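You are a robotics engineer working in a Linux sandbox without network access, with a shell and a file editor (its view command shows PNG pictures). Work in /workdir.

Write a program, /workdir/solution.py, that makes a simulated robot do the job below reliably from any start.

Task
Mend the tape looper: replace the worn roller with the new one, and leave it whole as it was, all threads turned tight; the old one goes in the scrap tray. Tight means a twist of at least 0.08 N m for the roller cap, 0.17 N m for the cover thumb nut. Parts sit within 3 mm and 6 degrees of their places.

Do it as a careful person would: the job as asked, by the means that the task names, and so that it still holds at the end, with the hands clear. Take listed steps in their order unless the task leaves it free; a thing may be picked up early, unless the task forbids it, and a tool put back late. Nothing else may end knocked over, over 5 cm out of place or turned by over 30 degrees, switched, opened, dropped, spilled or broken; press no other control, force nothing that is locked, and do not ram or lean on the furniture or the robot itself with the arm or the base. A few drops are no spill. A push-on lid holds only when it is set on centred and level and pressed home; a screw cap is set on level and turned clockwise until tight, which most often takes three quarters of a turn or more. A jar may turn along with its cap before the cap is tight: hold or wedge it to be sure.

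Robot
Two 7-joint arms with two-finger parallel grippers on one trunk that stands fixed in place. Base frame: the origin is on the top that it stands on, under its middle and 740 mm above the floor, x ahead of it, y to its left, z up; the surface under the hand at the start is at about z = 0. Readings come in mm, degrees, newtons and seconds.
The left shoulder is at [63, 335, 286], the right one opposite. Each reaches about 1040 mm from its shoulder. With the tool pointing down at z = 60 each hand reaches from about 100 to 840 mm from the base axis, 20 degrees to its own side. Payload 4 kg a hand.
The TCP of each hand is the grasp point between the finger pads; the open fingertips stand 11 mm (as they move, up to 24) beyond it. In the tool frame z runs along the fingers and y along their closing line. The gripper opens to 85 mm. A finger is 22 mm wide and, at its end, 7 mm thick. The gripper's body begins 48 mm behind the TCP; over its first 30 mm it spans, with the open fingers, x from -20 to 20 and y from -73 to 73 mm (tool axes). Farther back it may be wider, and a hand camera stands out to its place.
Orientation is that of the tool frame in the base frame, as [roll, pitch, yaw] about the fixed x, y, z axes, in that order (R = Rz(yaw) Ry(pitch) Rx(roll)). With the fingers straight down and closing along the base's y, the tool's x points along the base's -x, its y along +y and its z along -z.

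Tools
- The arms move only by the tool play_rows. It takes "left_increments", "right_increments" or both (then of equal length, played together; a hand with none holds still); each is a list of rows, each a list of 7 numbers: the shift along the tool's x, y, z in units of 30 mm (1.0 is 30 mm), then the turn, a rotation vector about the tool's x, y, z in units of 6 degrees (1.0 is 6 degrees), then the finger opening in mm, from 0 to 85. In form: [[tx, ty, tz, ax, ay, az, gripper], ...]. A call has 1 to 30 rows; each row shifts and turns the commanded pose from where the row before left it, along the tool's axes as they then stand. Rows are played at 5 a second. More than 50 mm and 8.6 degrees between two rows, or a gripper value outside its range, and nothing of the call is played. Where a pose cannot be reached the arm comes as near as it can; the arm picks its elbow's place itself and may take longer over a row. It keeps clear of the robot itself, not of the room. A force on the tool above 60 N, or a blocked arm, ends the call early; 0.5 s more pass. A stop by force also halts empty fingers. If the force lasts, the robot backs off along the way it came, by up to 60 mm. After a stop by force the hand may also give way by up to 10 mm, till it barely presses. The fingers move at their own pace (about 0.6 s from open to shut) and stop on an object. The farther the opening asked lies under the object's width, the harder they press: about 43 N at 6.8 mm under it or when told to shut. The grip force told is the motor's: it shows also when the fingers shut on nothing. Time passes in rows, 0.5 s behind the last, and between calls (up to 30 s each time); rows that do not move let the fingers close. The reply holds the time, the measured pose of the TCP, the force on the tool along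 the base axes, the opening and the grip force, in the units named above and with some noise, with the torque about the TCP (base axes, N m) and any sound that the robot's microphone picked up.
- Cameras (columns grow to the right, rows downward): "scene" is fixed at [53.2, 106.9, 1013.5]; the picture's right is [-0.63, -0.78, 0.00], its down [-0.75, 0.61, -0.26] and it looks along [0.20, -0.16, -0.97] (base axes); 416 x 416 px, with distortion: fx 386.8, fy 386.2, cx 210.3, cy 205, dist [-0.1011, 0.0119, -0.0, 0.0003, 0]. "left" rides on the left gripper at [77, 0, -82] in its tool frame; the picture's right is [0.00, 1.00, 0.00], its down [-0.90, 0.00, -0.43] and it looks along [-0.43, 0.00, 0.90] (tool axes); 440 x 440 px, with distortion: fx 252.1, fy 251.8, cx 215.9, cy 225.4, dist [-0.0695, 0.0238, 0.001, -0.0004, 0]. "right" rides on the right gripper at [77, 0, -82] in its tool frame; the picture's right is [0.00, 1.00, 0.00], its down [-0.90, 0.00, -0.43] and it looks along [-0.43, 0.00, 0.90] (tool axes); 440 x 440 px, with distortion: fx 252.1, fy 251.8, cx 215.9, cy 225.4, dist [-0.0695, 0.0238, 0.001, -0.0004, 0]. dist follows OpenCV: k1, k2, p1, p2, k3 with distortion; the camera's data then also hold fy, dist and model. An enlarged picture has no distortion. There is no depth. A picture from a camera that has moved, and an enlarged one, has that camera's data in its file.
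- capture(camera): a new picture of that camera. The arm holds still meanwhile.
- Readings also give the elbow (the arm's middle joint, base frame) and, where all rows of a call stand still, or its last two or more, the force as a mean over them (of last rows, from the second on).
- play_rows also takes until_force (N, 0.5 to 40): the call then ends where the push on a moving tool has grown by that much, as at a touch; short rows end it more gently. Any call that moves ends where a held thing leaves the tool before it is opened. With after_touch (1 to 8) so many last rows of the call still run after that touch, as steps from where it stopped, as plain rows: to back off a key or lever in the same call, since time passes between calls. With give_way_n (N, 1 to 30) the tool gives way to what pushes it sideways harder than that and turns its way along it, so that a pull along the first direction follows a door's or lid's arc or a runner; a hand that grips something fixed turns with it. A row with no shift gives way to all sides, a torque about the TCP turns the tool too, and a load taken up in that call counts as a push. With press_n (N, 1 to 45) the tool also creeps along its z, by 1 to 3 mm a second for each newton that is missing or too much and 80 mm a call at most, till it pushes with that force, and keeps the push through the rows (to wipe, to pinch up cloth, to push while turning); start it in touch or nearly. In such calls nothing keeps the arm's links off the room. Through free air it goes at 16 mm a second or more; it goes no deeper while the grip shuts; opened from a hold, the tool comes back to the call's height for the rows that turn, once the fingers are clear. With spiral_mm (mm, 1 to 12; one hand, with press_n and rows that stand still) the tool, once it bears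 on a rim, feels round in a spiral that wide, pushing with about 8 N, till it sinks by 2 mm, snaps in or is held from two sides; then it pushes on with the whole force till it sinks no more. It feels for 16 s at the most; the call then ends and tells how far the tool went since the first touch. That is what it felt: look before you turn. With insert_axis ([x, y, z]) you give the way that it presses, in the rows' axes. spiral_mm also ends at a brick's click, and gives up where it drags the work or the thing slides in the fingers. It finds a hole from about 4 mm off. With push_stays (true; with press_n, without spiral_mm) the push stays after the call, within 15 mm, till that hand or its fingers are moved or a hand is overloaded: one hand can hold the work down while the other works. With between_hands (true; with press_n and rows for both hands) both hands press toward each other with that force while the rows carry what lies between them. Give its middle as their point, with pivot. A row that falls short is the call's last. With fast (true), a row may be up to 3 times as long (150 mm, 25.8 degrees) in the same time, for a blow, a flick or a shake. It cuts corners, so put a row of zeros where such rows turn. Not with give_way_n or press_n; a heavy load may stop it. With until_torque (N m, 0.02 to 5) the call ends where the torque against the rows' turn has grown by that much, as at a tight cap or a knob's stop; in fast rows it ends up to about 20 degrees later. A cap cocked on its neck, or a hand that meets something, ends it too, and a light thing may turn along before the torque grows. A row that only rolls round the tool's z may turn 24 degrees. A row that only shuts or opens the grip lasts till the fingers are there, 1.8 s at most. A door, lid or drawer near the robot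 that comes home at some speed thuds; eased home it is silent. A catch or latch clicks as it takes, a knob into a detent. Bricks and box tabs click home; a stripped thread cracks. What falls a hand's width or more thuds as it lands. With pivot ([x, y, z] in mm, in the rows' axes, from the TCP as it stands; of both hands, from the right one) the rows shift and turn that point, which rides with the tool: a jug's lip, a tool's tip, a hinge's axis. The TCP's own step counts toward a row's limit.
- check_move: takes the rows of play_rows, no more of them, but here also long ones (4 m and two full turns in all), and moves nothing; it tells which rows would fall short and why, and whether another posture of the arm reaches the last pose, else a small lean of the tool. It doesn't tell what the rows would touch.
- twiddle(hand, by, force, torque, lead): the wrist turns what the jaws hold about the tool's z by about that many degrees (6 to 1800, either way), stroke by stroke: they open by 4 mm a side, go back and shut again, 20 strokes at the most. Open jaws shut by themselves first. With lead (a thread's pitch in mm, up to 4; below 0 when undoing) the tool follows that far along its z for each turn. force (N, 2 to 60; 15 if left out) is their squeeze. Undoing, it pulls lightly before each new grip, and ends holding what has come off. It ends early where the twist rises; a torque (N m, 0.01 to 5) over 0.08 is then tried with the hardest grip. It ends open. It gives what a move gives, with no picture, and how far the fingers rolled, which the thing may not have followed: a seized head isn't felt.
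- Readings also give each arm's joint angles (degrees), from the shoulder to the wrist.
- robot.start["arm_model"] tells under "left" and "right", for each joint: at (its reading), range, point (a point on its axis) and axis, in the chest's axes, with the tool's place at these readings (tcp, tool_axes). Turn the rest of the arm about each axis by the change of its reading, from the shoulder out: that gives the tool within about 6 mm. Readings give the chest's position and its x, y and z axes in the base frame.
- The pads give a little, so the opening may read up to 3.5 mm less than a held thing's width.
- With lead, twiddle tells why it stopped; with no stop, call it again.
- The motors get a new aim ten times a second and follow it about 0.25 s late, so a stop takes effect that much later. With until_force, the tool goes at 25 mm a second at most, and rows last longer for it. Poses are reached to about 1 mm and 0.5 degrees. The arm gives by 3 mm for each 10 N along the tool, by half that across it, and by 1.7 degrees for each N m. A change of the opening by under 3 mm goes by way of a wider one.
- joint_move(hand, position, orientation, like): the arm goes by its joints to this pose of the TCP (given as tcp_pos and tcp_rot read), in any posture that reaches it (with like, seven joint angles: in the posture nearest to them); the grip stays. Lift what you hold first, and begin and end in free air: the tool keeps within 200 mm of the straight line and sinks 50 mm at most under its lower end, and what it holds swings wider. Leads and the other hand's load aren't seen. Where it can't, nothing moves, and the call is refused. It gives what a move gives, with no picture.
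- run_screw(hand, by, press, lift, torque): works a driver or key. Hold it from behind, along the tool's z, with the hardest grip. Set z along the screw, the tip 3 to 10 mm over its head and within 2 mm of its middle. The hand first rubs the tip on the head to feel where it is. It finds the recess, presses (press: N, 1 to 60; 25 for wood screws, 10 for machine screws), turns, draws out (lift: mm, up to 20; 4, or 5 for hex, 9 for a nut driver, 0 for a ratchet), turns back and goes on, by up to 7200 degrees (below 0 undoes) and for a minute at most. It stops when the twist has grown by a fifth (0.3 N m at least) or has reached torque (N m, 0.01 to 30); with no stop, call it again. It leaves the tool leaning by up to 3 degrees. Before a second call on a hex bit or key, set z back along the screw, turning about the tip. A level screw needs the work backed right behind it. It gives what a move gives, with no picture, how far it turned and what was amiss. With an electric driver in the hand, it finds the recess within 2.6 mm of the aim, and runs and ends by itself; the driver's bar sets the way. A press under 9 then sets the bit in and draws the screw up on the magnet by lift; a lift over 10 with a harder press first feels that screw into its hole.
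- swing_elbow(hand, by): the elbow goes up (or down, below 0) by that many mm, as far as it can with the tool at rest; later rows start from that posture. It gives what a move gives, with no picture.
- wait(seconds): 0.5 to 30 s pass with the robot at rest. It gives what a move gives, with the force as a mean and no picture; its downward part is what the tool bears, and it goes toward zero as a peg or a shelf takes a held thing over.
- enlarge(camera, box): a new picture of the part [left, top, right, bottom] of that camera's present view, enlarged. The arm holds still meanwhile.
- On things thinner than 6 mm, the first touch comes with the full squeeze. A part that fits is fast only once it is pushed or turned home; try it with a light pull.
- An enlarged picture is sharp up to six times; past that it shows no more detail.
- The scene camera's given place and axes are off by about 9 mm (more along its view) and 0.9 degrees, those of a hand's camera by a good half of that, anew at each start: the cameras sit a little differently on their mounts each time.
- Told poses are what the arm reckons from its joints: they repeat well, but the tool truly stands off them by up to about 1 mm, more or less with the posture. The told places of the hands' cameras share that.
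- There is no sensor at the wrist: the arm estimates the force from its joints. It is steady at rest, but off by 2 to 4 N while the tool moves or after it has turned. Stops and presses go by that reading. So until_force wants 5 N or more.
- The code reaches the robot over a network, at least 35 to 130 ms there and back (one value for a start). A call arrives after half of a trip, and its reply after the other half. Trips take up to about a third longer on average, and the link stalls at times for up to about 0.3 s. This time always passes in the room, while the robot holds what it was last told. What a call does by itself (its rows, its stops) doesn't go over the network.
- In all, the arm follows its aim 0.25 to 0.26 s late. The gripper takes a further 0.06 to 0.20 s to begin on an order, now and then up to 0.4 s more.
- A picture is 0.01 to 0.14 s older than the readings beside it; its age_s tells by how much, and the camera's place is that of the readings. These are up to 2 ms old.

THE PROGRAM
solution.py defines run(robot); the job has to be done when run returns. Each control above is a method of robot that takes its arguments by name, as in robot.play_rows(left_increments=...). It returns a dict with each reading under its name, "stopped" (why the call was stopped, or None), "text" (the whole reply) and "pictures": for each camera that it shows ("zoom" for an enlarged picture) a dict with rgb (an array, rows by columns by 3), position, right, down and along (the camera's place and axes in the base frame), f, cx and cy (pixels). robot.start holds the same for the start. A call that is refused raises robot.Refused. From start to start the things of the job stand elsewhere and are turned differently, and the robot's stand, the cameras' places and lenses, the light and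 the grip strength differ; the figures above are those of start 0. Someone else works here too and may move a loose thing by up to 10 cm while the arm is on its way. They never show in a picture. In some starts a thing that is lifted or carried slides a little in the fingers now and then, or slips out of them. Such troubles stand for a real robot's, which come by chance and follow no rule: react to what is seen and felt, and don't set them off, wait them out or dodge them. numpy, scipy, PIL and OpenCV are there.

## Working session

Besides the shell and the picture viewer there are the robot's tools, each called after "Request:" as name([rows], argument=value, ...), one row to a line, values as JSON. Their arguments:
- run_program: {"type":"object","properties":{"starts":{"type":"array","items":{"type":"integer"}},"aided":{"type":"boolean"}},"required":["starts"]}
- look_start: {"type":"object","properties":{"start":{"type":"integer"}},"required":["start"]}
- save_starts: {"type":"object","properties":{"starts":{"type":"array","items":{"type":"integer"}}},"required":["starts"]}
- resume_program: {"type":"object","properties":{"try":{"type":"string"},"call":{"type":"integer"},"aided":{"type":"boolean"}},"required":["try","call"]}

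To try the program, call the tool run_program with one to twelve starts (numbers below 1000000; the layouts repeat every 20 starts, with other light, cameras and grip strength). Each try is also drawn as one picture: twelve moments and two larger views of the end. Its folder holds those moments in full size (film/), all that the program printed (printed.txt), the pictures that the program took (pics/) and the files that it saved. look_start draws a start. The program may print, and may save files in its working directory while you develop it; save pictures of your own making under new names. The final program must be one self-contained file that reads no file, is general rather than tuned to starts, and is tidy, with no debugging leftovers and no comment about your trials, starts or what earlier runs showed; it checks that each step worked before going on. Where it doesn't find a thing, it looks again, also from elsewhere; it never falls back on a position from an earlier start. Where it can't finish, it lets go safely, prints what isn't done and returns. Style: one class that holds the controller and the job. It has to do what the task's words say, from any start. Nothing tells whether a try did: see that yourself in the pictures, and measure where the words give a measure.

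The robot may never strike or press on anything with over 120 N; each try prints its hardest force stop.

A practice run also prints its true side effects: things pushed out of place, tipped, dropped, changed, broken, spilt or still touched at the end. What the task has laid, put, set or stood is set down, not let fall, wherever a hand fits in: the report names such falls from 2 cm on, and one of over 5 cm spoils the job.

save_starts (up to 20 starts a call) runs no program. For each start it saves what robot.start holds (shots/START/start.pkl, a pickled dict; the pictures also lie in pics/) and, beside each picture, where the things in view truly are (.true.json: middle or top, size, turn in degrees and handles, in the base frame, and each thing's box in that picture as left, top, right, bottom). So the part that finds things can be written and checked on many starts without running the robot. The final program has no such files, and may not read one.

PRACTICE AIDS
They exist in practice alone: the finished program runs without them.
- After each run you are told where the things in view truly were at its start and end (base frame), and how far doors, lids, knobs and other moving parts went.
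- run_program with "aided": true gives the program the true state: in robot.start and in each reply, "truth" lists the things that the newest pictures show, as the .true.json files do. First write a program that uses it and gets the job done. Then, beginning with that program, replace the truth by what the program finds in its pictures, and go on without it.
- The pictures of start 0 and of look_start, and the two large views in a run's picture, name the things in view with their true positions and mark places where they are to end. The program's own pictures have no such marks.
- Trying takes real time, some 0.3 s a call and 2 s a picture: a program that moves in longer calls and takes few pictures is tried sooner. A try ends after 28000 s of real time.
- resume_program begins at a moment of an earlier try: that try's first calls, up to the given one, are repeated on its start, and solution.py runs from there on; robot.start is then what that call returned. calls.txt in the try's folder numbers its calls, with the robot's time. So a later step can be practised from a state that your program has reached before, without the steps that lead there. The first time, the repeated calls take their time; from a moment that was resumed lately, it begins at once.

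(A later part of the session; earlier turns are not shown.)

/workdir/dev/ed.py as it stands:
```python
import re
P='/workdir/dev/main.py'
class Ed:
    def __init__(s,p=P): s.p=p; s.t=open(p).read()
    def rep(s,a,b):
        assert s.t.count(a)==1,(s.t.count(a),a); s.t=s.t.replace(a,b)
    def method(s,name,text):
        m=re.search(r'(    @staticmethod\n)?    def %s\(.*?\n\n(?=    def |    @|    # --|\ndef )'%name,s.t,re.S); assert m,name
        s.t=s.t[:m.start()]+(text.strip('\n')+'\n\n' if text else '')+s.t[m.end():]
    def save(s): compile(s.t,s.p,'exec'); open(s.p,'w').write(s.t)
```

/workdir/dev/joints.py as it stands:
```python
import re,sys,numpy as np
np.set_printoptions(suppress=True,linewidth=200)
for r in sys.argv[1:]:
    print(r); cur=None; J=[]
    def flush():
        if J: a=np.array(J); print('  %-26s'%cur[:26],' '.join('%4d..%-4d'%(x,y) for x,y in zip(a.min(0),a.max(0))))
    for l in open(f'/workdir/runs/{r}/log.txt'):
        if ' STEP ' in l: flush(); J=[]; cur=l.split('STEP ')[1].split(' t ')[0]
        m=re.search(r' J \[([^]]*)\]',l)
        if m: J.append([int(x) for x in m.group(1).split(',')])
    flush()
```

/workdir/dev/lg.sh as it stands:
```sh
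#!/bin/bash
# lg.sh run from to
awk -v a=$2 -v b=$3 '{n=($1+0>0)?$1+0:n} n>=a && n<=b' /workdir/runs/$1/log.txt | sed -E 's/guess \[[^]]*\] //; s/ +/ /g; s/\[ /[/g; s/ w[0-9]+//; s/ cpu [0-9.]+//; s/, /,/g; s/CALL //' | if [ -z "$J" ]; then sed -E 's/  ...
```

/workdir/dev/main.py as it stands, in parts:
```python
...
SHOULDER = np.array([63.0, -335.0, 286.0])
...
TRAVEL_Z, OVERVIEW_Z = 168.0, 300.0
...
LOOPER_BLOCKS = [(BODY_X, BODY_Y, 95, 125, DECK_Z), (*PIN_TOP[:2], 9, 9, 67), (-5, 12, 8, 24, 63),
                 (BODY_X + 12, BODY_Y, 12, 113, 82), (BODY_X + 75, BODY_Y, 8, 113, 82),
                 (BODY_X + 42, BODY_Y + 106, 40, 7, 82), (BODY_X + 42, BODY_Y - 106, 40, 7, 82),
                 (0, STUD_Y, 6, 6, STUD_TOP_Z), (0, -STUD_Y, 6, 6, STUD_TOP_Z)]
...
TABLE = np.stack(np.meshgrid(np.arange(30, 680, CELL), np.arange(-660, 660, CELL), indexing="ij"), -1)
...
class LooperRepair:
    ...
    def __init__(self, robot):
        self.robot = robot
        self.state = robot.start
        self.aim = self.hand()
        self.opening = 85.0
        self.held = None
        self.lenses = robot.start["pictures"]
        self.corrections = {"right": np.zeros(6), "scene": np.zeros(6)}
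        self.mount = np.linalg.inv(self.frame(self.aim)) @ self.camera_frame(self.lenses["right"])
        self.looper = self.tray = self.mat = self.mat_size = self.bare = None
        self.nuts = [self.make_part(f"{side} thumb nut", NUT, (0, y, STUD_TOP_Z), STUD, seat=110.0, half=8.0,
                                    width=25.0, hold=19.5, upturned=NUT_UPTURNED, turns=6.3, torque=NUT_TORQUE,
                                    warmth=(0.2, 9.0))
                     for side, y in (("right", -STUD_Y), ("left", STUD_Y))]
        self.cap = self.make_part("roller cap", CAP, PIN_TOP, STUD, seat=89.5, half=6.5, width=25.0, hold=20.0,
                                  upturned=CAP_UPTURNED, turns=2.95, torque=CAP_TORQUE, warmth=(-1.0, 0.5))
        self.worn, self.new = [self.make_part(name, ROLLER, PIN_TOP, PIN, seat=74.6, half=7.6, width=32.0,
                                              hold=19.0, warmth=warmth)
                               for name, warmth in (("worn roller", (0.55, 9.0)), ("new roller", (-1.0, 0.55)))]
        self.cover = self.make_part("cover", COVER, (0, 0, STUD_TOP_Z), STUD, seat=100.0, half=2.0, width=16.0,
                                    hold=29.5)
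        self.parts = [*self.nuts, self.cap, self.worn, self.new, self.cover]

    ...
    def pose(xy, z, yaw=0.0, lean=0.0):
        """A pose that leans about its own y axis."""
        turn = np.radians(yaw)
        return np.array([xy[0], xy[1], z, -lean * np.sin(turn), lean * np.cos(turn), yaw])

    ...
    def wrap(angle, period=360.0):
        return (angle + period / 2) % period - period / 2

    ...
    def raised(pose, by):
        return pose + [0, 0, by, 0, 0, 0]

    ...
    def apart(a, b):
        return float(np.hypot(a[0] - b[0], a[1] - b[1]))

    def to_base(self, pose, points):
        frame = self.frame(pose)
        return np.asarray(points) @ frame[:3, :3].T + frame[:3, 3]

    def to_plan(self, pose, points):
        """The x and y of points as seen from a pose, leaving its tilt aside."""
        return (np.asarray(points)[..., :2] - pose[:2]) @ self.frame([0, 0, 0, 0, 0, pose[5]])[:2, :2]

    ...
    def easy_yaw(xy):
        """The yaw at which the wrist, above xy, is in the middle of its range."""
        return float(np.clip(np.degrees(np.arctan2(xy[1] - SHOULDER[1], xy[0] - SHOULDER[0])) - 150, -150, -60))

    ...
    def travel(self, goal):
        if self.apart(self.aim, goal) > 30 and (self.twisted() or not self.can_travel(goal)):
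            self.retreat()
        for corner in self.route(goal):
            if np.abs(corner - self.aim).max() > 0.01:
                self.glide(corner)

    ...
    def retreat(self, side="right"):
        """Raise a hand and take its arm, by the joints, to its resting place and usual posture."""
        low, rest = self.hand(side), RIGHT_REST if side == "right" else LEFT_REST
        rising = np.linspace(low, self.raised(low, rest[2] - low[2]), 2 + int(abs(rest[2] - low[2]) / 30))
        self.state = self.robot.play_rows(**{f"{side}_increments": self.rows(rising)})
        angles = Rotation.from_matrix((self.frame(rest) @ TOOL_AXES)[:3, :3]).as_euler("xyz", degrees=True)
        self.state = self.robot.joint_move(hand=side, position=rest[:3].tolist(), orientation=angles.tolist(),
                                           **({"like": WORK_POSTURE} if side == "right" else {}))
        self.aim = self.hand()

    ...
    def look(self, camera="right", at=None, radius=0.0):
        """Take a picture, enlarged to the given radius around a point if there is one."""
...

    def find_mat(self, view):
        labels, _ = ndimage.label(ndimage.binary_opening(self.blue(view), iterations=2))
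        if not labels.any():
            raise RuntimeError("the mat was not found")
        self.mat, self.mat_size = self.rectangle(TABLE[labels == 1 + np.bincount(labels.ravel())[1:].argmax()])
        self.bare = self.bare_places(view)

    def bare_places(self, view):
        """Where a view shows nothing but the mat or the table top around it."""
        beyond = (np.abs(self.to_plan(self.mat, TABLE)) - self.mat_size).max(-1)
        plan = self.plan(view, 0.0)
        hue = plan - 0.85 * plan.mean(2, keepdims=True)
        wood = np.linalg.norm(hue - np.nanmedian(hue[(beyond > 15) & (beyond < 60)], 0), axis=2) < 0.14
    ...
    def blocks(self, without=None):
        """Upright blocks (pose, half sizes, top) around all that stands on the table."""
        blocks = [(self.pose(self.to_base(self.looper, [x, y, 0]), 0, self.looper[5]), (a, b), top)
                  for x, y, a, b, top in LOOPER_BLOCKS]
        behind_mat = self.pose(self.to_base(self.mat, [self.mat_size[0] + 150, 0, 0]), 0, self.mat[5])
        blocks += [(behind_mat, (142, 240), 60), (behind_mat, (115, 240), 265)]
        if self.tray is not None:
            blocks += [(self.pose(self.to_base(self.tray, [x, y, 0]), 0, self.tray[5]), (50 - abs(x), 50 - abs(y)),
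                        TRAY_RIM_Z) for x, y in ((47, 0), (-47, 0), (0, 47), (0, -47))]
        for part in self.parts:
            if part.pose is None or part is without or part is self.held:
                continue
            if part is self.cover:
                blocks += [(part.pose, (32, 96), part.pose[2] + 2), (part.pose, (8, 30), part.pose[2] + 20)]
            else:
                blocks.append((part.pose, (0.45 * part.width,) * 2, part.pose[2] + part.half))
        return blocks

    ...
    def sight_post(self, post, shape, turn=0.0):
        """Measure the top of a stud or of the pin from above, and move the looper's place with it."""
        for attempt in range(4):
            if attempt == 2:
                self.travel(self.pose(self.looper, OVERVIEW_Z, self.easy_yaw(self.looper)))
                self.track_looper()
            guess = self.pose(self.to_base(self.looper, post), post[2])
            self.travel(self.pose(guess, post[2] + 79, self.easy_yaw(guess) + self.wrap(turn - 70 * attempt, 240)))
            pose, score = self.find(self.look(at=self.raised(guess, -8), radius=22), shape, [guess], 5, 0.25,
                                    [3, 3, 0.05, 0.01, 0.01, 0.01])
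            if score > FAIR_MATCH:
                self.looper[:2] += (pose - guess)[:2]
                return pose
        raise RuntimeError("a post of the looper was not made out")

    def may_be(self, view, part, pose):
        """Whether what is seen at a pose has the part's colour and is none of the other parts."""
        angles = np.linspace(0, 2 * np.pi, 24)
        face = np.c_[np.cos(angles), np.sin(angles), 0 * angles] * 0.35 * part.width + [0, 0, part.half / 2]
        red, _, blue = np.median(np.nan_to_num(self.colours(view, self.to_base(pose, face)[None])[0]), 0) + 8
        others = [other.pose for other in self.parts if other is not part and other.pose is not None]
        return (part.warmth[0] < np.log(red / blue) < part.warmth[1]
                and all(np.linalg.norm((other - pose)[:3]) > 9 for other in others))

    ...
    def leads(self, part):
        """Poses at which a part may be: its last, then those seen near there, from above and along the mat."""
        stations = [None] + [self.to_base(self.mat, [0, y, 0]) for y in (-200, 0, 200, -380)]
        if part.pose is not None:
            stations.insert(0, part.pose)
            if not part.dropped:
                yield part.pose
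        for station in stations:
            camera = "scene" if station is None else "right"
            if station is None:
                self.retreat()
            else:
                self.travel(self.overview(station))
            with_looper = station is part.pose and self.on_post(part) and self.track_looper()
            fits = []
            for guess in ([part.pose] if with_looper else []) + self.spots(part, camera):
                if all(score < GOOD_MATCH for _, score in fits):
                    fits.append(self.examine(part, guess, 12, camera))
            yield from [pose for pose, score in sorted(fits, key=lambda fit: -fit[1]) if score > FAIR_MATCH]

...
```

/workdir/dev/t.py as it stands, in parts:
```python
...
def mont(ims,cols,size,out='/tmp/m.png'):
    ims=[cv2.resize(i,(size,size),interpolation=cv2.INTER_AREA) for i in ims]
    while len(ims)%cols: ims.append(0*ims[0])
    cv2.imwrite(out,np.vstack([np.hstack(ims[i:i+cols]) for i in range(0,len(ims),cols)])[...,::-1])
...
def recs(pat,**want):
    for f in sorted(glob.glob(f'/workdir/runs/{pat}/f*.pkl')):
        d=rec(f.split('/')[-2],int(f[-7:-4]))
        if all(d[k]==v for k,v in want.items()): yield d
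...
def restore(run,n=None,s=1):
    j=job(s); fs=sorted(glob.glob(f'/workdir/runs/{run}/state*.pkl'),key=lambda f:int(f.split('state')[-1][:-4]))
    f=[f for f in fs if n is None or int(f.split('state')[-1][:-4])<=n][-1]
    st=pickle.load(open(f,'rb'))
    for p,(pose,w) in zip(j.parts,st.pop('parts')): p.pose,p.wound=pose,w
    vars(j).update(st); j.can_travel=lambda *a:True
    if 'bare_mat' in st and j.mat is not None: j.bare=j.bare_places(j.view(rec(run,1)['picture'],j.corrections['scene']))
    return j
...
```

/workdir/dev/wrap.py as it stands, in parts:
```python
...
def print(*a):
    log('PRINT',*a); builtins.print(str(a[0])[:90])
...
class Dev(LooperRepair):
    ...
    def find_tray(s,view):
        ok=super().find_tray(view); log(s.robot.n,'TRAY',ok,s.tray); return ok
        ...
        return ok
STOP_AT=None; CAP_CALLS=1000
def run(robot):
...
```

```bash
cd /workdir; cat > /tmp/e.py <<'EOF'
import sys; sys.path.insert(0,'dev')
from ed import *
e=Ed()
e.method("overview",'''
    def overview(self, xy, z=OVERVIEW_Z):
        """A high pose, as nearly above xy as the arm easily reaches and leaning to see the rest of the way."""
        farthest = self.mat[0] + np.clip(abs(xy[1] - self.mat[1]) - 240, 90, 250)
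        way = np.array([np.clip(xy[0], 220, farthest), xy[1]]) - SHOULDER[:2]
        above = SHOULDER[:2] + way * np.clip(np.linalg.norm(way), 350, 600) / np.linalg.norm(way)
        lean = np.clip((self.apart(xy, SHOULDER) - self.apart(above, SHOULDER) - 30) / 6, 0, 24)
        return self.pose(above, z, self.easy_yaw(above), lean)
''')
e.rep('''        for attempt in range(4):
            if attempt % 2 or self.tray is None:
                self.travel(self.pose(self.to_base(self.mat, [40, -300, 0]), TRAVEL_Z, -120))
                self.find_tray(self.look("scene"))
            if self.tray is not None:
                self.travel(self.raised(self.overview(self.tray), 200 - OVERVIEW_Z))
                if self.find_tray(self.look()):
                    break
        else:
            raise RuntimeError("the scrap tray was not found")
''','''        self.sight_tray()
''')
e.rep('''    def may_be(self''','''    def sight_tray(self):
        """See where the tray is now: with the hand's camera or, the hand aside, with the scene's."""
        for attempt, y in enumerate((260, 0, -260)):
            place = self.to_base(self.mat, [0, y, 0]) if self.tray is None else self.tray
            self.travel(self.overview(place, OVERVIEW_Z if attempt or self.tray is None else 200))
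            if self.find_tray(self.look()):
                return
            self.travel(self.pose(self.to_base(self.mat, [60, -330, 0]), TRAVEL_Z, -130))
            if self.find_tray(self.look("scene")) and attempt:
                return
        raise RuntimeError("the scrap tray was not found")

    def may_be(self''')
e.rep('''        self.bare = self.bare_places(view)
''','''        self.bare = self.bare_places(view)
        x, y = self.to_plan(self.mat, TABLE[~self.bare]).T
        taken = y[(np.abs(x - self.mat_size[0] - 35) < 10) & (np.abs(y) < 300)]
        right, left = taken.min(initial=0), taken.max(initial=0)
        behind = self.pose(self.to_base(self.mat, [self.mat_size[0] + 150, (left + right) / 2, 0]), 0, self.mat[5])
        self.backdrop = [(behind, (half, (left - right) / 2 + 20), top) for half, top in ((142, 60), (115, 265))]
''')
e.rep('''    def find_mat(self, view):
''','''    def find_mat(self, view):
        """Find the mat, the bare places on and around it, and how wide that is which stands behind it."""
''')
e.rep('''        behind_mat = self.pose(self.to_base(self.mat, [self.mat_size[0] + 150, 0, 0]), 0, self.mat[5])
        blocks += [(behind_mat, (142, 240), 60), (behind_mat, (115, 240), 265)]
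''','')
e.rep("for x, y, a, b, top in LOOPER_BLOCKS]","for x, y, a, b, top in LOOPER_BLOCKS] + self.backdrop")
e.rep("self.mat_size = self.bare = None","self.mat_size = self.bare = self.backdrop = None")
e.save()
e=Ed('/workdir/dev/wrap.py'); e.rep("'bare',","'bare','backdrop',"); e.save()
e=Ed('/workdir/dev/t.py'); e.rep("if 'bare_mat' in st and j.mat is not None: j.bare=j.bare_places(","if 'backdrop' not in st and j.mat is not None: j.find_mat("); e.save()
EOF
python3 /tmp/e.py; cat > /tmp/a.py <<'EOF'
import sys; sys.path.insert(0,'/workdir/dev')
from t import *
for s in (0,1,4,5,6,7,9,13): j=restore(f'013_start{s}',80); print(s,j.backdrop[0][0][:2].round(),round(j.backdrop[0][1][1]),end='; ')
EOF
python3 /tmp/a.py; echo; for s in 0 1; do grep "STEP\|PRINT\|EXAM\|REFUS\|swing" runs/013_start$s/log.txt | sed -E 's/ looper.*//; s/ +/ /g' | cut -c1-100; done
```

```text
0 [654.   6.] 236; 1 [651.  30.] 236; 4 [601.  23.] 235; 5 [600. -26.] 234; 6 [651.  64.] 234; 7 [600. -14.] 234; 9 [603.  27.] 236; 13 [600. -56.] 234; 
0 STEP survey t 0.0
24 STEP upset new roller t 39.3
29 EXAM new roller scene [ 242.47 -245.42 16.63 0.09 -0. 0. ] 0.88
34 EXAM new roller right [ 243.12 -247.61 16.69 -0.2 0.25 -0. ] 0.90
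58 EXAM new roller right [ 351.27 -211.04 16.61 -0.04 -0.03 -0. ] 0.25
62 EXAM new roller right [ 308.01 -252.89 16.65 -0.17 0.08 -0. ] 0.90
67 EXAM new roller right [ 308.22 -252.62 16.69 -0.23 0.2 -0. ] 0.90
92 EXAM new roller right [ 374.45 -226.53 16.67 -0.17 0.2 0. ] 0.89
126 STEP right new roller t 166.2
133 EXAM new roller right [ 376.56 -210.96 25.05 57.44 69.75 315. ] 0.84
138 EXAM new roller right [ 376.77 -210.7 25. -56.32 -70.2 135. ] 0.87
143 EXAM new roller right [ 377.16 -211.2 25. -56.39 -70.16 135. ] 0.86
182 EXAM new roller right [ 426.94 -191.53 16.68 -0.15 0.25 0. ] 0.89
197 STEP upset right thumb nut t 259.3
203 EXAM right thumb nut right [270.35 -55.84 110.04 0.19 0.01 -0. ] 0.84
294 STEP right right thumb nut t 437.1
301 EXAM right thumb nut right [ 384.58 -251.66 17.05 -88.25 156.64 58.79] 0.80
306 EXAM right thumb nut right [ 384.44 -251.75 17.03 -13.53 179.35 8.63] 0.83
360 EXAM right thumb nut right [ 378.55 -252.39 17.06 0.2 -0.16 0. ] 0.89
375 STEP upset right thumb nut t 539.1
381 EXAM right thumb nut right [ 371.59 -251.76 17.05 0.15 -0.16 -0. ] 0.90
409 STEP right right thumb nut t 582.6
416 EXAM right thumb nut right [ 367.15 -251.62 21.56 -87.64 22.36 75. ] 0.82
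421 EXAM right thumb nut right [ 367.09 -251.43 21.56 -87.6 22.32 75. ] 0.83
487 EXAM right thumb nut right [ 372.35 -251. 17.05 0.15 -0.16 0. ] 0.90
503 STEP upset right thumb nut t 708.5
509 EXAM right thumb nut right [ 356.49 -185.52 17.01 0.04 -0.05 0. ] 0.90
570 STEP right right thumb nut t 795.3
577 EXAM right thumb nut right [ 354.08 -284.18 21.51 89.52 -8.77 78.82] 0.76
582 EXAM right thumb nut right [ 353.8 -284.25 21.51 89.63 -8.78 78.82] 0.85
619 EXAM right thumb nut right [ 387.25 -272.99 17.05 0.12 -0.21 0. ] 0.89
634 STEP take_off left thumb nut t 876.8
640 EXAM left thumb nut right [270.9 100.23 110.03 0.16 0.02 0. ] 0.87
701 STEP take_off cover t 1013.8
707 EXAM cover right [271.9 22.11 99.49 -0.67 -0.15 0.13] 0.57
726 STEP upset roller cap t 1046.6
733 EXAM roller cap right [266.63 3.65 90.26 -0.04 0.05 -0. ] 0.77
787 STEP right roller cap t 1145.0
794 EXAM roller cap right [ 332.23 -238.23 21.61 73.23 50.6 129.28] 0.83
799 EXAM roller cap right [ 331.13 -238.11 21.87 -73.99 -44.95 120. ] 0.64
804 EXAM roller cap right [ 331.12 -238.29 21.83 -74.48 -44.92 120. ] 0.67
875 EXAM roller cap right [ 450.31 -270.53 15.53 0.15 0.01 0. ] 0.71
890 STEP upset roller cap t 1280.2
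896 EXAM roller cap right [ 450.02 -272.62 15.52 -0.07 0.08 -0. ] 0.73
957 STEP right roller cap t 1367.5
964 EXAM roller cap right [ 442.1 -275.45 21.62 83.63 36.18 106.8 ] 0.59
969 EXAM roller cap right [ 441.7 -275.91 21.52 82.92 34.52 120.19] 0.74
0 STEP survey t 0.0
24 STEP upset new roller t 38.6
29 EXAM new roller scene [ 319.69 -254.17 16.62 -0.05 -0.03 0. ] 0.87
34 EXAM new roller right [ 319.53 -252.68 16.66 -0.15 0.15 0. ] 0.88
67 STEP right new roller t 97.3
74 EXAM new roller right [ 377.13 -224.02 25.04 59.21 68.16 315. ] 0.81
79 EXAM new roller right [ 377.53 -224.06 25.02 -58.96 -68.18 135. ] 0.88
84 EXAM new roller right [ 377.49 -224.02 25.01 -58.9 -68.2 135. ] 0.87
120 EXAM new roller right [ 442.99 -162.58 16.68 -0.22 0.18 0. ] 0.89
136 STEP upset right thumb nut t 183.6
142 EXAM right thumb nut right [269.74 -54.97 110.03 0.13 0.04 0. ] 0.84
233 STEP right right thumb nut t 355.1
240 EXAM right thumb nut right [ 382.83 -261.2 17.04 -66.11 167.23 43.14] 0.81
245 EXAM right thumb nut right [ 382.99 -261.26 17.03 -94.43 153.06 63.34] 0.79
294 EXAM right thumb nut right [ 383.15 -235. 17.03 0.08 -0.11 -0. ] 0.89
311 STEP upset right thumb nut t 452.2
317 EXAM right thumb nut right [ 363.06 -198.35 17.03 0.07 -0.11 0. ] 0.89
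348 STEP right right thumb nut t 496.2
355 EXAM right thumb nut right [ 358.26 -315.18 21.52 -88.44 17.43 75. ] 0.76
360 EXAM right thumb nut right [ 358.39 -315.38 21.54 -88.57 17.61 75. ] 0.80
427 EXAM right thumb nut right [ 393.18 -312.1 17.04 0.12 -0.12 0. ] 0.88
PRINT Setback: the right thumb nut left the fingers.
443 EXAM right thumb nut right [ 415.31 -346.07 17.04 -71.35 165.05 46.75] 0.89
448 EXAM right thumb nut right [ 415.87 -345.76 17.03 51.14 172.43 -33.04] 0.83
PRINT Setback: the right thumb nut left the fingers.
462 EXAM right thumb nut right [ 413.48 -344.87 17.03 -32.99 176.83 21.14] 0.89
466 EXAM right thumb nut right [ 414.1 -344.48 17.03 -68.06 166.48 44.47] 0.80
514 EXAM right thumb nut right [ 413.56 -321.28 17.03 0.07 -0.11 0. ] 0.90
531 STEP upset right thumb nut t 717.3
537 EXAM right thumb nut right [ 414.6 -321.98 17.04 0.05 -0.16 -0. ] 0.90
597 STEP right right thumb nut t 800.9
604 EXAM right thumb nut right [ 416.79 -321.19 21.5 87.68 -20.35 78.86] 0.64
609 EXAM right thumb nut right [ 416.41 -321.25 21.5 87.71 -20.31 78.92] 0.84
644 EXAM right thumb nut right [ 417.15 -319.02 17.04 0.11 -0.13 0. ] 0.89
661 STEP take_off left thumb nut t 879.8
667 EXAM left thumb nut right [269.81 101.79 110.02 0.08 0.07 -0. ] 0.82
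727 STEP take_off cover t 1016.6
733 EXAM cover right [269.83 23.48 100.42 -0.28 0.02 0.7 ] 0.66
748 STEP upset roller cap t 1040.6
755 EXAM roller cap right [264.66 4.97 90.13 0.08 0.04 -0. ] 0.77
805 STEP right roller cap t 1136.9
812 EXAM roller cap right [ 380.93 -227.62 21.64 58.44 66.8 315. ] 0.54
816 EXAM roller cap right [ 380.55 -227.63 21.53 -59.57 -67.12 -38.18] 0.77
820 EXAM roller cap right [ 381.1 -226.85 21.64 -58.88 -66.42 135. ] 0.65
883 EXAM roller cap right [ 348.55 -314.35 15.55 0.07 0.22 0. ] 0.69
900 STEP upset roller cap t 1260.4
906 EXAM roller cap right [ 384.89 -257.48 15.55 0.11 -0.19 0. ] 0.71
963 STEP right roller cap t 1342.5
970 EXAM roller cap right [ 384.53 -233.03 21.54 60.09 66.57 315. ] 0.68
975 EXAM roller cap right [ 384.64 -233.05 21.56 60.15 66.18 315. ] 0.73
```

```bash
cd /workdir; W=210 dev/lg.sh 013_start1 430 456 | grep -v FIND | sed 's/fetch_square\///' | cut -c1-200; echo; grep -n "did not close" runs/013_start13/log.txt; grep -B9 -A1 "did not close" runs/013_start13/log.txt | sed -E 's/ +/ /g; s/J \[[^]]*\]//' | cut -c1-220; python3 dev/joints.py 013_start0 | head -5
```

```text
430 fetch/descend/settle/move t 599.5 [393.1 -311.8 58.2 0.1 0.2 -150. ] F [-2.4,0.5,0.7] Tz 0.03 g 35.3 0.1 
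431 fetch/descend/move until_force=9 t 601.1 [392.7 -311.2 35.8 0.1 0.3 -150. ] F [-1.5,0.2,-0.7] Tz 0.06 g 35.3 0.0 
432 fetch/descend/settle/move t 602.0 [392.9 -311.2 36.2 0.1 0.2 -150. ] F [-0.7,0.2,-1.3] Tz -0.04 g 35.3 0.1 
433 fetch/descend/settle/move t 603.0 [392.9 -312.2 36.2 0.1 0.2 -150. ] F [-0.6,0.6,-1.6] Tz -0.06 g 35.3 0.0 
434 fetch/grip/fingers t 603.9 [392.9 -312.2 36.1 0.1 0.2 -150. ] F [-0.5,0.5,-1.9] Tz -0.07 g 24.8 35.7 
435 fetch/move until_force=10 t 605.9 [393.6 -312.7 63.8 0.1 0.2 -150. ] F [0.4,0.0,1.3] Tz 0.12 g 24.8 35.7 
436 HELD right thumb nut [-0.33 0. -19.06 0.15 0.27 150. ] -> [-0.35 -0.53 -18.8 -0.74 0.11 150. ]
437 park/rise/glide/move t 608.0 [393.3 -313.6 168.2 0. 0.1 -150. ] F [1.1,-0.5,1.2] Tz 0.05 g 0.0 25.9 stopped in row 6 (right hand): the held thing left the tool
PRINT Setback: the right thumb nut left the fingers.
438 back_off/fingers t 609.2 [393.3 -313.5 168.2 0. 0.1 -150. ] F [0.9,-0.8,1.4] Tz 0.06 g 5.9 0.0 
439 back_off/rise/glide/move t 610.1 [393.3 -313.6 168.2 0. 0.1 -150. ] F [1.5,-0.9,1.5] Tz 0.07 g 5.9 0.1 
440 fetch/approach/fingers t 611.3 [393.3 -313.6 168.1 0. 0.1 -150. ] F [1.2,-0.9,1.4] Tz 0.05 g 40.9 0.1 
441 fetch/approach/leads/travel/glide/move t 612.8 [411.4 -312.4 300.7 0.3 -0.1 -146.5] F [0.7,-0.1,1.2] Tz 0.11 g 40.9 0.1 
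442 SPOTS [417. -345. 17.] [435. -180. 17.] [381. -87. 66.]
443 EXAM right thumb nut right [415.31 -346.07 17.04 -71.35 165.05 46.75] 0.89
446 fetch/approach/travel/glide/move t 615.1 [414.3 -346.9 168.7 0.2 -0.1 -156.8] F [0.3,0.0,0.8] Tz 0.03 g 40.9 0.1 
447 fetch/approach/travel/glide/move t 616.4 [415.8 -346.5 79.2 0.1 -0.2 -156.7] F [0.1,-0.8,3.2] Tz 0.16 g 40.9 0.1 
448 EXAM right thumb nut right [415.87 -345.76 17.03 51.14 172.43 -33.04] 0.83
449 fetch/fingers t 617.6 [415.6 -346.5 79.1 0.1 -0.3 -156.7] F [0.3,-1.0,3.3] Tz 0.2 g 34.6 0.1 
450 fetch/descend/settle/move t 618.7 [415.2 -346.3 59. 0.1 -0.2 -156.7] F [1.1,1.5,1.7] Tz 0.06 g 34.6 0.1 
451 fetch/descend/settle/move t 619.7 [416.9 -346.1 59.4 0.1 -0.2 -156.7] F [0.9,1.1,1.5] Tz 0.04 g 34.6 0.0 
452 fetch/descend/settle/move t 620.6 [416. -346.3 58.2 0.1 -0.2 -156.7] F [-0.1,1.2,2.2] Tz 0.1 g 34.6 0.1 
453 fetch/descend/move until_force=9 t 622.2 [416. -345.8 36.1 0.1 -0.2 -156.7] F [1.1,-1.1,0.1] Tz 0.02 g 34.6 0.0 
454 fetch/descend/settle/move t 623.1 [415.9 -345.8 36.2 0.1 -0.3 -156.7] F [1.0,-1.3,0.3] Tz 0.01 g 34.6 0.0 
455 fetch/grip/fingers t 624.2 [416. -345.7 36.2 0.1 -0.3 -156.7] F [1.6,-1.0,0.6] Tz 0.08 g 24.4 36.0 
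456 fetch/move until_force=10 t 626.5 [416.3 -346.4 63.5 0.1 -0.3 -156.7] F [-1.1,0.0,-0.2] Tz -0.09 g 0.0 29.3 stopped in row 7 (right hand): the held thing left the tool
PRINT Setback: the right thumb nut left the fingers.

335:PRINT Setback: the fingers did not close on the roller cap.
329 CALL fit/fetch_square/fetch/fingers t 555.4 w960 [ 493.3 -409.1 69.5 -0.3 -0.1 -150. ] F [-0.7, -0.2, -1.4] Tz -0.1 g 34.7 0.1  
330 CALL fit/fetch_square/fetch/descend/settle/move t 556.4 w962 [ 492.8 -410.7 50.1 -0.2 -0. -150. ] F [-0.6, -0.7, -2.3] Tz -0.12 g 34.7 0.1  
331 CALL fit/fetch_square/fetch/descend/settle/move t 557.4 w963 [ 494.3 -410. 47.4 -0.3 0.1 -150. ] F [-1.7, -1.0, -2.5] Tz -0.14 g 34.7 0.0  
332 CALL fit/fetch_square/fetch/descend/settle/move t 558.5 w964 [ 494.2 -410.2 48.6 -0.3 -0.1 -150. ] F [-1.2, -0.2, -2.6] Tz -0.16 g 34.7 0.0  
333 CALL fit/fetch_square/fetch/descend/move until_force=9 t 560.1 w965 [ 494.2 -409.8 26.1 -0.3 0.1 -150. ] F [-0.1, -0.2, 0.4] Tz 0.12 g 34.7 0.1  
334 CALL fit/fetch_square/fetch/descend/settle/move t 561.1 w966 [ 494.4 -409.9 26.6 -0.3 -0.1 -150. ] F [-0.1, -0.2, 0.4] Tz 0.1 g 34.7 0.1  
335 CALL fit/fetch_square/fetch/descend/settle/move t 562.1 w967 [ 493.5 -409.9 26.7 -0.3 -0.1 -150. ] F [0.5, -0.3, 0.8] Tz 0.06 g 34.7 0.2  
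336 CALL fit/fetch_square/fetch/grip/fingers t 563.2 w968 [ 493.5 -409.9 26.7 -0.3 -0.1 -150. ] F [0.4, 0.1, 0.7] Tz 0.04 g 0.0 34.6  
337 CALL fit/fetch_square/fetch/grip/release/fingers t 564.4 w970 [ 493.4 -409.9 26.7 -0.3 -0.1 -150. ] F [0.3, 0.0, 0.7] Tz 0.05 g 34.7 0.0  
PRINT Setback: the fingers did not close on the roller cap.
338 CALL back_off/fingers t 565.6 w971 [ 493.5 -409.9 26.7 -0.3 -0.1 -150. ] F [0.4, 0.4, 0.8] Tz 0.03 g 41.0 0.2  
013_start0
  survey                      -46..109     7..58    -90..95     76..119   -50..58     47..91    -77..142 
  upset new roller            -47..116    11..69    -73..111    75..139   -50..62      6..103   -35..141 
  right new roller            -49..85     13..64    -49..44     91..137   -62..41     12..75     43..163 
  upset right thumb nut       -68..106    16..67    -89..81    105..135   -62..63     10..73    -52..176 
```

```bash
cd /workdir; grep -h "FIND" runs/01[123]_start*/log.txt | grep -o "('roller', \[[^]]*\], [0-9.]*)" | awk '{t=$NF; sub(/\)/,"",t); print int(t/10+0.5)*10}' | sort -n | uniq -c | tr '\n' ';'; echo; grep "FIND" runs/01[123]_start*/log.txt | grep -E "\('roller', \[[^]]*\], 1[78][0-9]" | sed -E 's/ +/ /g' | cut -c1-150 | awk 'NR%12==1' | head
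```

```text
    682 0;     33 30;     22 90;      8 180;
runs/012_start0/log.txt:139 FIND 38 sight_held ROLLER 1 guess [ 353.5 -217. 43.6] -> [ 354.15 -217.29 43.22 -0.25 0.35 0. ] score 0.81 cpu 0.1 [('roll
```

```bash
cd /workdir; grep "FIND" runs/01[123]_start*/log.txt | grep -E "\('roller', \[[^]]*\], 1[78][0-9]" | sed -E 's/ +/ /g' | cut -d' ' -f1-5; cat > /tmp/a.py <<'EOF'
import sys; sys.path.insert(0,'/workdir/dev')
from t import *
ims=[]
for d in recs('012_start0'):
    if int(d['tag'].split('#')[1])>70: break
    t=[t for t in d['truth'] or [] if t['name']=='new roller']
    if t and d['picture'].get('dist') is None and d['picture']['position'][2]<300 and (not ims or d['picture']['n']!=n):
        n=d['picture']['n']; im=d['picture']['rgb'].copy(); cv2.putText(im,'%d tilt %d'%(n,t[0]['tilt']),(4,26),0,1,(255,0,255),2); ims.append(im)
mont(ims[:12],6,260)
EOF
python3 /tmp/a.py
```

```text
runs/012_start0/log.txt:139 FIND 38 sight_held ROLLER
runs/012_start0/log.txt:139 FIND 39 sight_held ROLLER
runs/013_start0/log.txt:182 FIND 35 make_out None
runs/013_start0/log.txt:189 FIND 36 sight_held ROLLER
runs/013_start0/log.txt:189 FIND 37 sight_held ROLLER
runs/013_start1/log.txt:120 FIND 25 make_out None
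runs/013_start1/log.txt:128 FIND 26 sight_held ROLLER
runs/013_start1/log.txt:128 FIND 27 sight_held ROLLER
```

View /tmp/m.png

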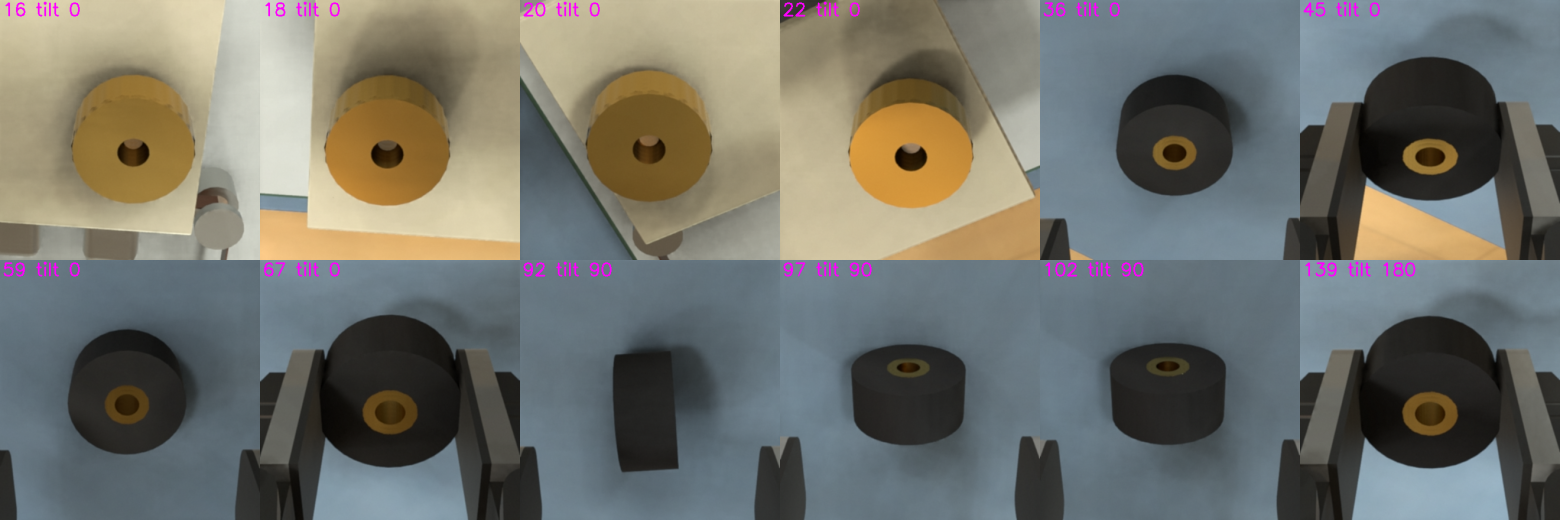

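```bash
cd /workdir; cat dev/main.py dev/wrap.py > solution.py; sed -i 's/CAP_CALLS=1000/CAP_CALLS=1200/' solution.py; python3 -c "import solution"; cp dev/main.py dev/main_v3.py
```

```text
(no output)
```

Request:
run_program(starts=[20,21,22,23,26,28,30,31,35,36,39,46])

```text
start 20: the program ran to its end; ended at 1077 s after 563 calls; force stops 0; side effects: none; picture: runs/014_start20/film.png
truly, at the start (base frame, mm): new roller middle [243.0, -247.0, 17.0], turned -175.0 degrees; roller cover middle [270.0, 24.0, 109.0], turned -90.0 degrees; cover thumb nut middle [270.0, 102.0, 110.0], turned -90.0 degrees; cover thumb nut middle [270.0, -55.0, 110.0], turned -90.0 degrees; scrap tray top [405.0, 300.0, 13.0], turned -90.0 degrees; scrap tray middle [405.0, 300.0, 20.0], turned -90.0 degrees; tape looper leaflet middle [616.0, 8.0, 133.0], turned -90.0 degrees; tape looper middle [310.0, 30.0, 61.0], turned -90.0 degrees; repair project board middle [340.0, 30.0, 5.0], turned -90.0 degrees
truly, at the end (base frame, mm): roller cover middle [268.0, 23.0, 109.0], turned -91.0 degrees; cover thumb nut middle [269.0, 102.0, 110.0], turned -152.0 degrees; cover thumb nut middle [268.0, -55.0, 110.0], turned -147.0 degrees; worn roller middle [405.0, 301.0, 21.0], turned -133.0 degrees; scrap tray top [405.0, 300.0, 13.0], turned -90.0 degrees
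The tape looper is mended.

start 21: the program ran to its end; ended at 964 s after 551 calls; force stops 0; side effects: none; picture: runs/014_start21/film.png
truly, at the start (base frame, mm): new roller middle [320.0, -253.0, 17.0], turned 24.0 degrees; roller cover middle [270.0, 24.0, 109.0], turned -90.0 degrees; cover thumb nut middle [270.0, 102.0, 110.0], turned -90.0 degrees; cover thumb nut middle [270.0, -55.0, 110.0], turned -90.0 degrees; scrap tray top [405.0, 300.0, 13.0], turned -90.0 degrees; scrap tray middle [405.0, 300.0, 20.0], turned -90.0 degrees; tape looper middle [310.0, 30.0, 61.0], turned -90.0 degrees; tape looper leaflet middle [613.0, 30.0, 133.0], turned -90.0 degrees; repair project board middle [340.0, 30.0, 5.0], turned -90.0 degrees
truly, at the end (base frame, mm): roller cover middle [271.0, 24.0, 109.0], turned -90.0 degrees; cover thumb nut middle [270.0, 102.0, 110.0], turned -138.0 degrees; cover thumb nut middle [271.0, -55.0, 110.0], turned -149.0 degrees; worn roller middle [407.0, 301.0, 21.0], turned -133.0 degrees; scrap tray top [405.0, 301.0, 13.0], turned -90.0 degrees
The tape looper is mended.

start 22: the program ran to its end; ended at 1130 s after 631 calls; force stops 0; side effects: none; picture: runs/014_start22/film.png
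truly, at the start (base frame, mm): new roller middle [194.0, -261.0, 17.0], turned -151.0 degrees; roller cover middle [270.0, -26.0, 109.0], turned -90.0 degrees; cover thumb nut middle [270.0, 52.0, 110.0], turned -90.0 degrees; cover thumb nut middle [270.0, -105.0, 110.0], turned -90.0 degrees; scrap tray top [405.0, 250.0, 13.0], turned -90.0 degrees; tape looper middle [310.0, -20.0, 61.0], turned -90.0 degrees; tape looper leaflet middle [613.0, -20.0, 133.0], turned -90.0 degrees; repair project board middle [340.0, -20.0, 5.0], turned -90.0 degrees; scrap tray middle [405.0, 250.0, 20.0], turned -90.0 degrees
truly, at the end (base frame, mm): roller cover middle [270.0, -28.0, 109.0], turned -90.0 degrees; cover thumb nut middle [270.0, 51.0, 110.0], turned -123.0 degrees; cover thumb nut middle [270.0, -106.0, 110.0], turned -123.0 degrees; worn roller middle [405.0, 250.0, 21.0], turned -135.0 degrees; scrap tray top [405.0, 250.0, 13.0], turned -90.0 degrees
Setback: the fingers did not close on the left thumb nut.
The tape looper is mended.

start 23: the program ran to its end; ended at 242 s after 119 calls; force stops 0; side effects: none; picture: runs/014_start23/film.png
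truly, at the start (base frame, mm): new roller middle [139.0, -146.0, 17.0], turned 134.0 degrees; roller cover middle [220.0, 73.0, 109.0], turned -90.0 degrees; cover thumb nut middle [220.0, 152.0, 110.0], turned -90.0 degrees; cover thumb nut middle [220.0, -5.0, 110.0], turned -90.0 degrees; scrap tray top [355.0, 350.0, 13.0], turned -90.0 degrees; tape looper leaflet middle [563.0, 80.0, 133.0], turned -90.0 degrees; tape looper middle [260.0, 80.0, 61.0], turned -90.0 degrees; scrap tray middle [355.0, 350.0, 20.0], turned -90.0 degrees; repair project board middle [290.0, 80.0, 5.0], turned -90.0 degrees
truly, at the end (base frame, mm): new roller middle [139.0, -146.0, 17.0], turned 134.0 degrees; roller cover middle [221.0, 74.0, 109.0], turned -90.0 degrees; cover thumb nut middle [220.0, 152.0, 110.0], turned -90.0 degrees; cover thumb nut middle [221.0, -5.0, 116.0], turned -76.0 degrees; scrap tray top [355.0, 350.0, 13.0], turned -90.0 degrees
Setback: there is no room to put the right thumb nut down.
Setback: there is no room to put the right thumb nut down.
Setback: there is no room to put the right thumb nut down.
Setback: there is no room to put the right thumb nut down.
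Setback: there is no room to put the right thumb nut down.
Setback: there is no room to put the right thumb nut down.
Setback: there is no room to put the right thumb nut down.
Setback: there is no room to put the right thumb nut down.
Not done: take off the right thumb nut; take off the left thumb nut; take off the cover; t

start 26: the program ran to its end; ended at 1022 s after 544 calls; force stops 0; side effects: none; picture: runs/014_start26/film.png
truly, at the start (base frame, mm): new roller middle [289.0, -159.0, 17.0], turned -144.0 degrees; roller cover middle [270.0, 74.0, 109.0], turned -90.0 degrees; cover thumb nut middle [270.0, 152.0, 110.0], turned -90.0 degrees; cover thumb nut middle [270.0, -5.0, 110.0], turned -90.0 degrees; scrap tray top [405.0, 350.0, 13.0], turned -90.0 degrees; tape looper leaflet middle [617.0, 72.0, 133.0], turned -89.0 degrees; tape looper middle [310.0, 80.0, 61.0], turned -90.0 degrees; scrap tray middle [405.0, 350.0, 20.0], turned -90.0 degrees; repair project board middle [340.0, 80.0, 5.0], turned -90.0 degrees
truly, at the end (base frame, mm): roller cover middle [271.0, 74.0, 109.0], turned -91.0 degrees; cover thumb nut middle [271.0, 153.0, 110.0], turned -117.0 degrees; cover thumb nut middle [271.0, -4.0, 110.0], turned -125.0 degrees; worn roller middle [405.0, 352.0, 21.0], turned -85.0 degrees; scrap tray top [405.0, 350.0, 13.0], turned -90.0 degrees
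The tape looper is mended.

start 28: the program ran to its end; ended at 1069 s after 635 calls; force stops 0; side effects: none; picture: runs/014_start28/film.png
truly, at the start (base frame, mm): new roller middle [170.0, -157.0, 15.0], turned -29.0 degrees; roller cover middle [270.0, -76.0, 109.0], turned -90.0 degrees; cover thumb nut middle [270.0, 2.0, 110.0], turned -90.0 degrees; cover thumb nut middle [270.0, -155.0, 110.0], turned -90.0 degrees; scrap tray top [405.0, 200.0, 13.0], turned -90.0 degrees; scrap tray middle [405.0, 200.0, 20.0], turned -90.0 degrees; tape looper middle [310.0, -70.0, 61.0], turned -90.0 degrees; repair project board middle [340.0, -70.0, 5.0], turned -90.0 degrees; tape looper leaflet middle [613.0, -70.0, 133.0], turned -90.0 degrees
truly, at the end (base frame, mm): new roller middle [264.0, -95.0, 75.0], turned 9.0 degrees; roller cover middle [269.0, -76.0, 109.0], turned -90.0 degrees; cover thumb nut middle [269.0, 2.0, 110.0], turned -139.0 degrees; cover thumb nut middle [268.0, -155.0, 110.0], turned -110.0 degrees; worn roller middle [406.0, 198.0, 21.0], turned -138.0 degrees; scrap tray top [405.0, 200.0, 13.0], turned -90.0 degrees
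Setback: the fingers did not close on the cover.
The tape looper is mended.

start 30: the program ran to its end; ended at 1090 s after 610 calls; force stops 0; side effects: none; picture: runs/014_start30/film.png
truly, at the start (base frame, mm): new roller middle [274.0, -130.0, 17.0], turned 124.0 degrees; roller cover middle [220.0, 24.0, 109.0], turned -90.0 degrees; cover thumb nut middle [220.0, 102.0, 110.0], turned -90.0 degrees; cover thumb nut middle [220.0, -55.0, 110.0], turned -90.0 degrees; scrap tray top [355.0, 300.0, 13.0], turned -90.0 degrees; tape looper leaflet middle [570.0, 35.0, 133.0], turned -90.0 degrees; tape looper middle [260.0, 30.0, 61.0], turned -90.0 degrees; scrap tray middle [355.0, 300.0, 20.0], turned -90.0 degrees; repair project board middle [290.0, 30.0, 5.0], turned -90.0 degrees
truly, at the end (base frame, mm): roller cover middle [218.0, 23.0, 109.0], turned -91.0 degrees; cover thumb nut middle [218.0, 102.0, 110.0], turned -130.0 degrees; cover thumb nut middle [216.0, -55.0, 110.0], turned -146.0 degrees; worn roller middle [355.0, 300.0, 21.0], turned -130.0 degrees; scrap tray top [355.0, 300.0, 13.0], turned -90.0 degrees
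Setback: the fingers did not close on the right thumb nut.
The tape looper is mended.

start 31: the program ran to its end; ended at 365 s after 208 calls; force stops 0; side effects: none; picture: runs/014_start31/film.png
truly, at the start (base frame, mm): new roller middle [182.0, -155.0, 17.0], turned -56.0 degrees; roller cover middle [270.0, 24.0, 109.0], turned -90.0 degrees; cover thumb nut middle [270.0, 102.0, 110.0], turned -90.0 degrees; cover thumb nut middle [270.0, -55.0, 110.0], turned -90.0 degrees; worn roller middle [265.0, 5.0, 75.0], turned -90.0 degrees; scrap tray top [405.0, 300.0, 13.0], turned -90.0 degrees; tape looper middle [310.0, 30.0, 61.0], turned -90.0 degrees; repair project board middle [340.0, 30.0, 5.0], turned -90.0 degrees; scrap tray middle [405.0, 300.0, 20.0], turned -90.0 degrees; tape looper leaflet middle [613.0, 30.0, 133.0], turned -90.0 degrees
truly, at the end (base frame, mm): new roller middle [182.0, -155.0, 17.0], turned -56.0 degrees; roller cover middle [271.0, 23.0, 109.0], turned -90.0 degrees; cover thumb nut middle [223.0, 206.0, 17.0], turned 152.0 degrees; cover thumb nut middle [271.0, 250.0, 17.0], turned 165.0 degrees; worn roller middle [266.0, 4.0, 75.0], turned -90.0 degrees; scrap tray top [405.0, 300.0, 13.0], turned -90.0 degrees
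Setback: there is no room to put the cover down.
Setback: there is no room to put the cover down.
Setback: there is no room to put the cover down.
Setback: there is no room to put the cover down.
Setback: there is no room to put the cover down.
Setback: there is no room to put the cover down.
Setback: there is no room to put the cover down.
Setback: there is no room to put the cover down.
Not done: take off the cover; take off the roller cap; put the worn roller in the scrap tr

start 35: the program ran to its end; ended at 1042 s after 580 calls; force stops 0; side effects: none; picture: runs/014_start35/film.png
truly, at the start (base frame, mm): new roller middle [221.0, -327.0, 17.0], turned 76.0 degrees; roller cover middle [270.0, -77.0, 109.0], turned -90.0 degrees; cover thumb nut middle [270.0, 2.0, 110.0], turned -90.0 degrees; cover thumb nut middle [270.0, -155.0, 110.0], turned -90.0 degrees; scrap tray top [405.0, 200.0, 13.0], turned -90.0 degrees; tape looper middle [310.0, -70.0, 61.0], turned -90.0 degrees; scrap tray middle [405.0, 200.0, 20.0], turned -90.0 degrees; repair project board middle [340.0, -70.0, 5.0], turned -90.0 degrees; tape looper leaflet middle [624.0, -100.0, 133.0], turned -90.0 degrees
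truly, at the end (base frame, mm): roller cover middle [269.0, -79.0, 109.0], turned -90.0 degrees; cover thumb nut middle [268.0, 0.0, 110.0], turned -124.0 degrees; cover thumb nut middle [270.0, -157.0, 110.0], turned -126.0 degrees; worn roller middle [407.0, 200.0, 21.0], turned -48.0 degrees; scrap tray top [405.0, 200.0, 13.0], turned -90.0 degrees
The tape looper is mended.

start 36: the program ran to its end; ended at 997 s after 553 calls; force stops 0; side effects: none; picture: runs/014_start36/film.png
truly, at the start (base frame, mm): new roller middle [181.0, -91.0, 17.0], turned -94.0 degrees; roller cover middle [270.0, -77.0, 109.0], turned -90.0 degrees; cover thumb nut middle [270.0, 2.0, 110.0], turned -90.0 degrees; cover thumb nut middle [270.0, -155.0, 110.0], turned -90.0 degrees; scrap tray top [405.0, 200.0, 13.0], turned -90.0 degrees; scrap tray middle [405.0, 200.0, 20.0], turned -90.0 degrees; tape looper leaflet middle [617.0, -37.0, 133.0], turned -90.0 degrees; tape looper middle [310.0, -70.0, 61.0], turned -90.0 degrees; repair project board middle [340.0, -70.0, 5.0], turned -90.0 degrees
truly, at the end (base frame, mm): roller cover middle [269.0, -77.0, 109.0], turned -89.0 degrees; cover thumb nut middle [268.0, 2.0, 110.0], turned -116.0 degrees; cover thumb nut middle [269.0, -155.0, 110.0], turned -135.0 degrees; worn roller middle [403.0, 199.0, 21.0], turned -137.0 degrees; scrap tray top [405.0, 200.0, 13.0], turned -90.0 degrees
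The tape looper is mended.

start 39: the program ran to its end; ended at 1019 s after 575 calls; force stops 0; side effects: none; picture: runs/014_start39/film.png
truly, at the start (base frame, mm): new roller middle [262.0, -230.0, 17.0], turned -109.0 degrees; roller cover middle [220.0, -27.0, 109.0], turned -90.0 degrees; cover thumb nut middle [220.0, 52.0, 110.0], turned -90.0 degrees; cover thumb nut middle [220.0, -105.0, 110.0], turned -90.0 degrees; scrap tray top [355.0, 250.0, 13.0], turned -90.0 degrees; tape looper leaflet middle [570.0, -6.0, 133.0], turned -89.0 degrees; scrap tray middle [355.0, 250.0, 20.0], turned -90.0 degrees; tape looper middle [260.0, -20.0, 61.0], turned -90.0 degrees; repair project board middle [290.0, -20.0, 5.0], turned -90.0 degrees
truly, at the end (base frame, mm): new roller middle [214.0, -46.0, 75.0], turned -22.0 degrees; roller cover middle [218.0, -27.0, 109.0], turned -90.0 degrees; cover thumb nut middle [218.0, 51.0, 110.0], turned -144.0 degrees; cover thumb nut middle [219.0, -106.0, 110.0], turned -138.0 degrees; worn roller middle [351.0, 252.0, 21.0], turned -41.0 degrees; scrap tray top [355.0, 250.0, 13.0], turned -90.0 degrees
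The tape looper is mended.

start 46: the program ran to its end; ended at 1022 s after 560 calls; force stops 0; side effects: none; picture: runs/014_start46/film.png
truly, at the start (base frame, mm): new roller middle [289.0, -159.0, 17.0], turned -144.0 degrees; roller cover middle [270.0, 73.0, 109.0], turned -90.0 degrees; cover thumb nut middle [270.0, 152.0, 110.0], turned -90.0 degrees; cover thumb nut middle [270.0, -5.0, 110.0], turned -90.0 degrees; scrap tray top [405.0, 350.0, 13.0], turned -90.0 degrees; scrap tray middle [405.0, 350.0, 20.0], turned -90.0 degrees; tape looper middle [310.0, 80.0, 61.0], turned -90.0 degrees; repair project board middle [340.0, 80.0, 5.0], turned -90.0 degrees; tape looper leaflet middle [617.0, 72.0, 133.0], turned -89.0 degrees
truly, at the end (base frame, mm): roller cover middle [269.0, 73.0, 109.0], turned -90.0 degrees; cover thumb nut middle [269.0, 151.0, 110.0], turned -159.0 degrees; cover thumb nut middle [269.0, -6.0, 110.0], turned -168.0 degrees; worn roller middle [404.0, 352.0, 21.0], turned -87.0 degrees; scrap tray top [405.0, 350.0, 13.0], turned -90.0 degrees
The tape looper is mended.
```

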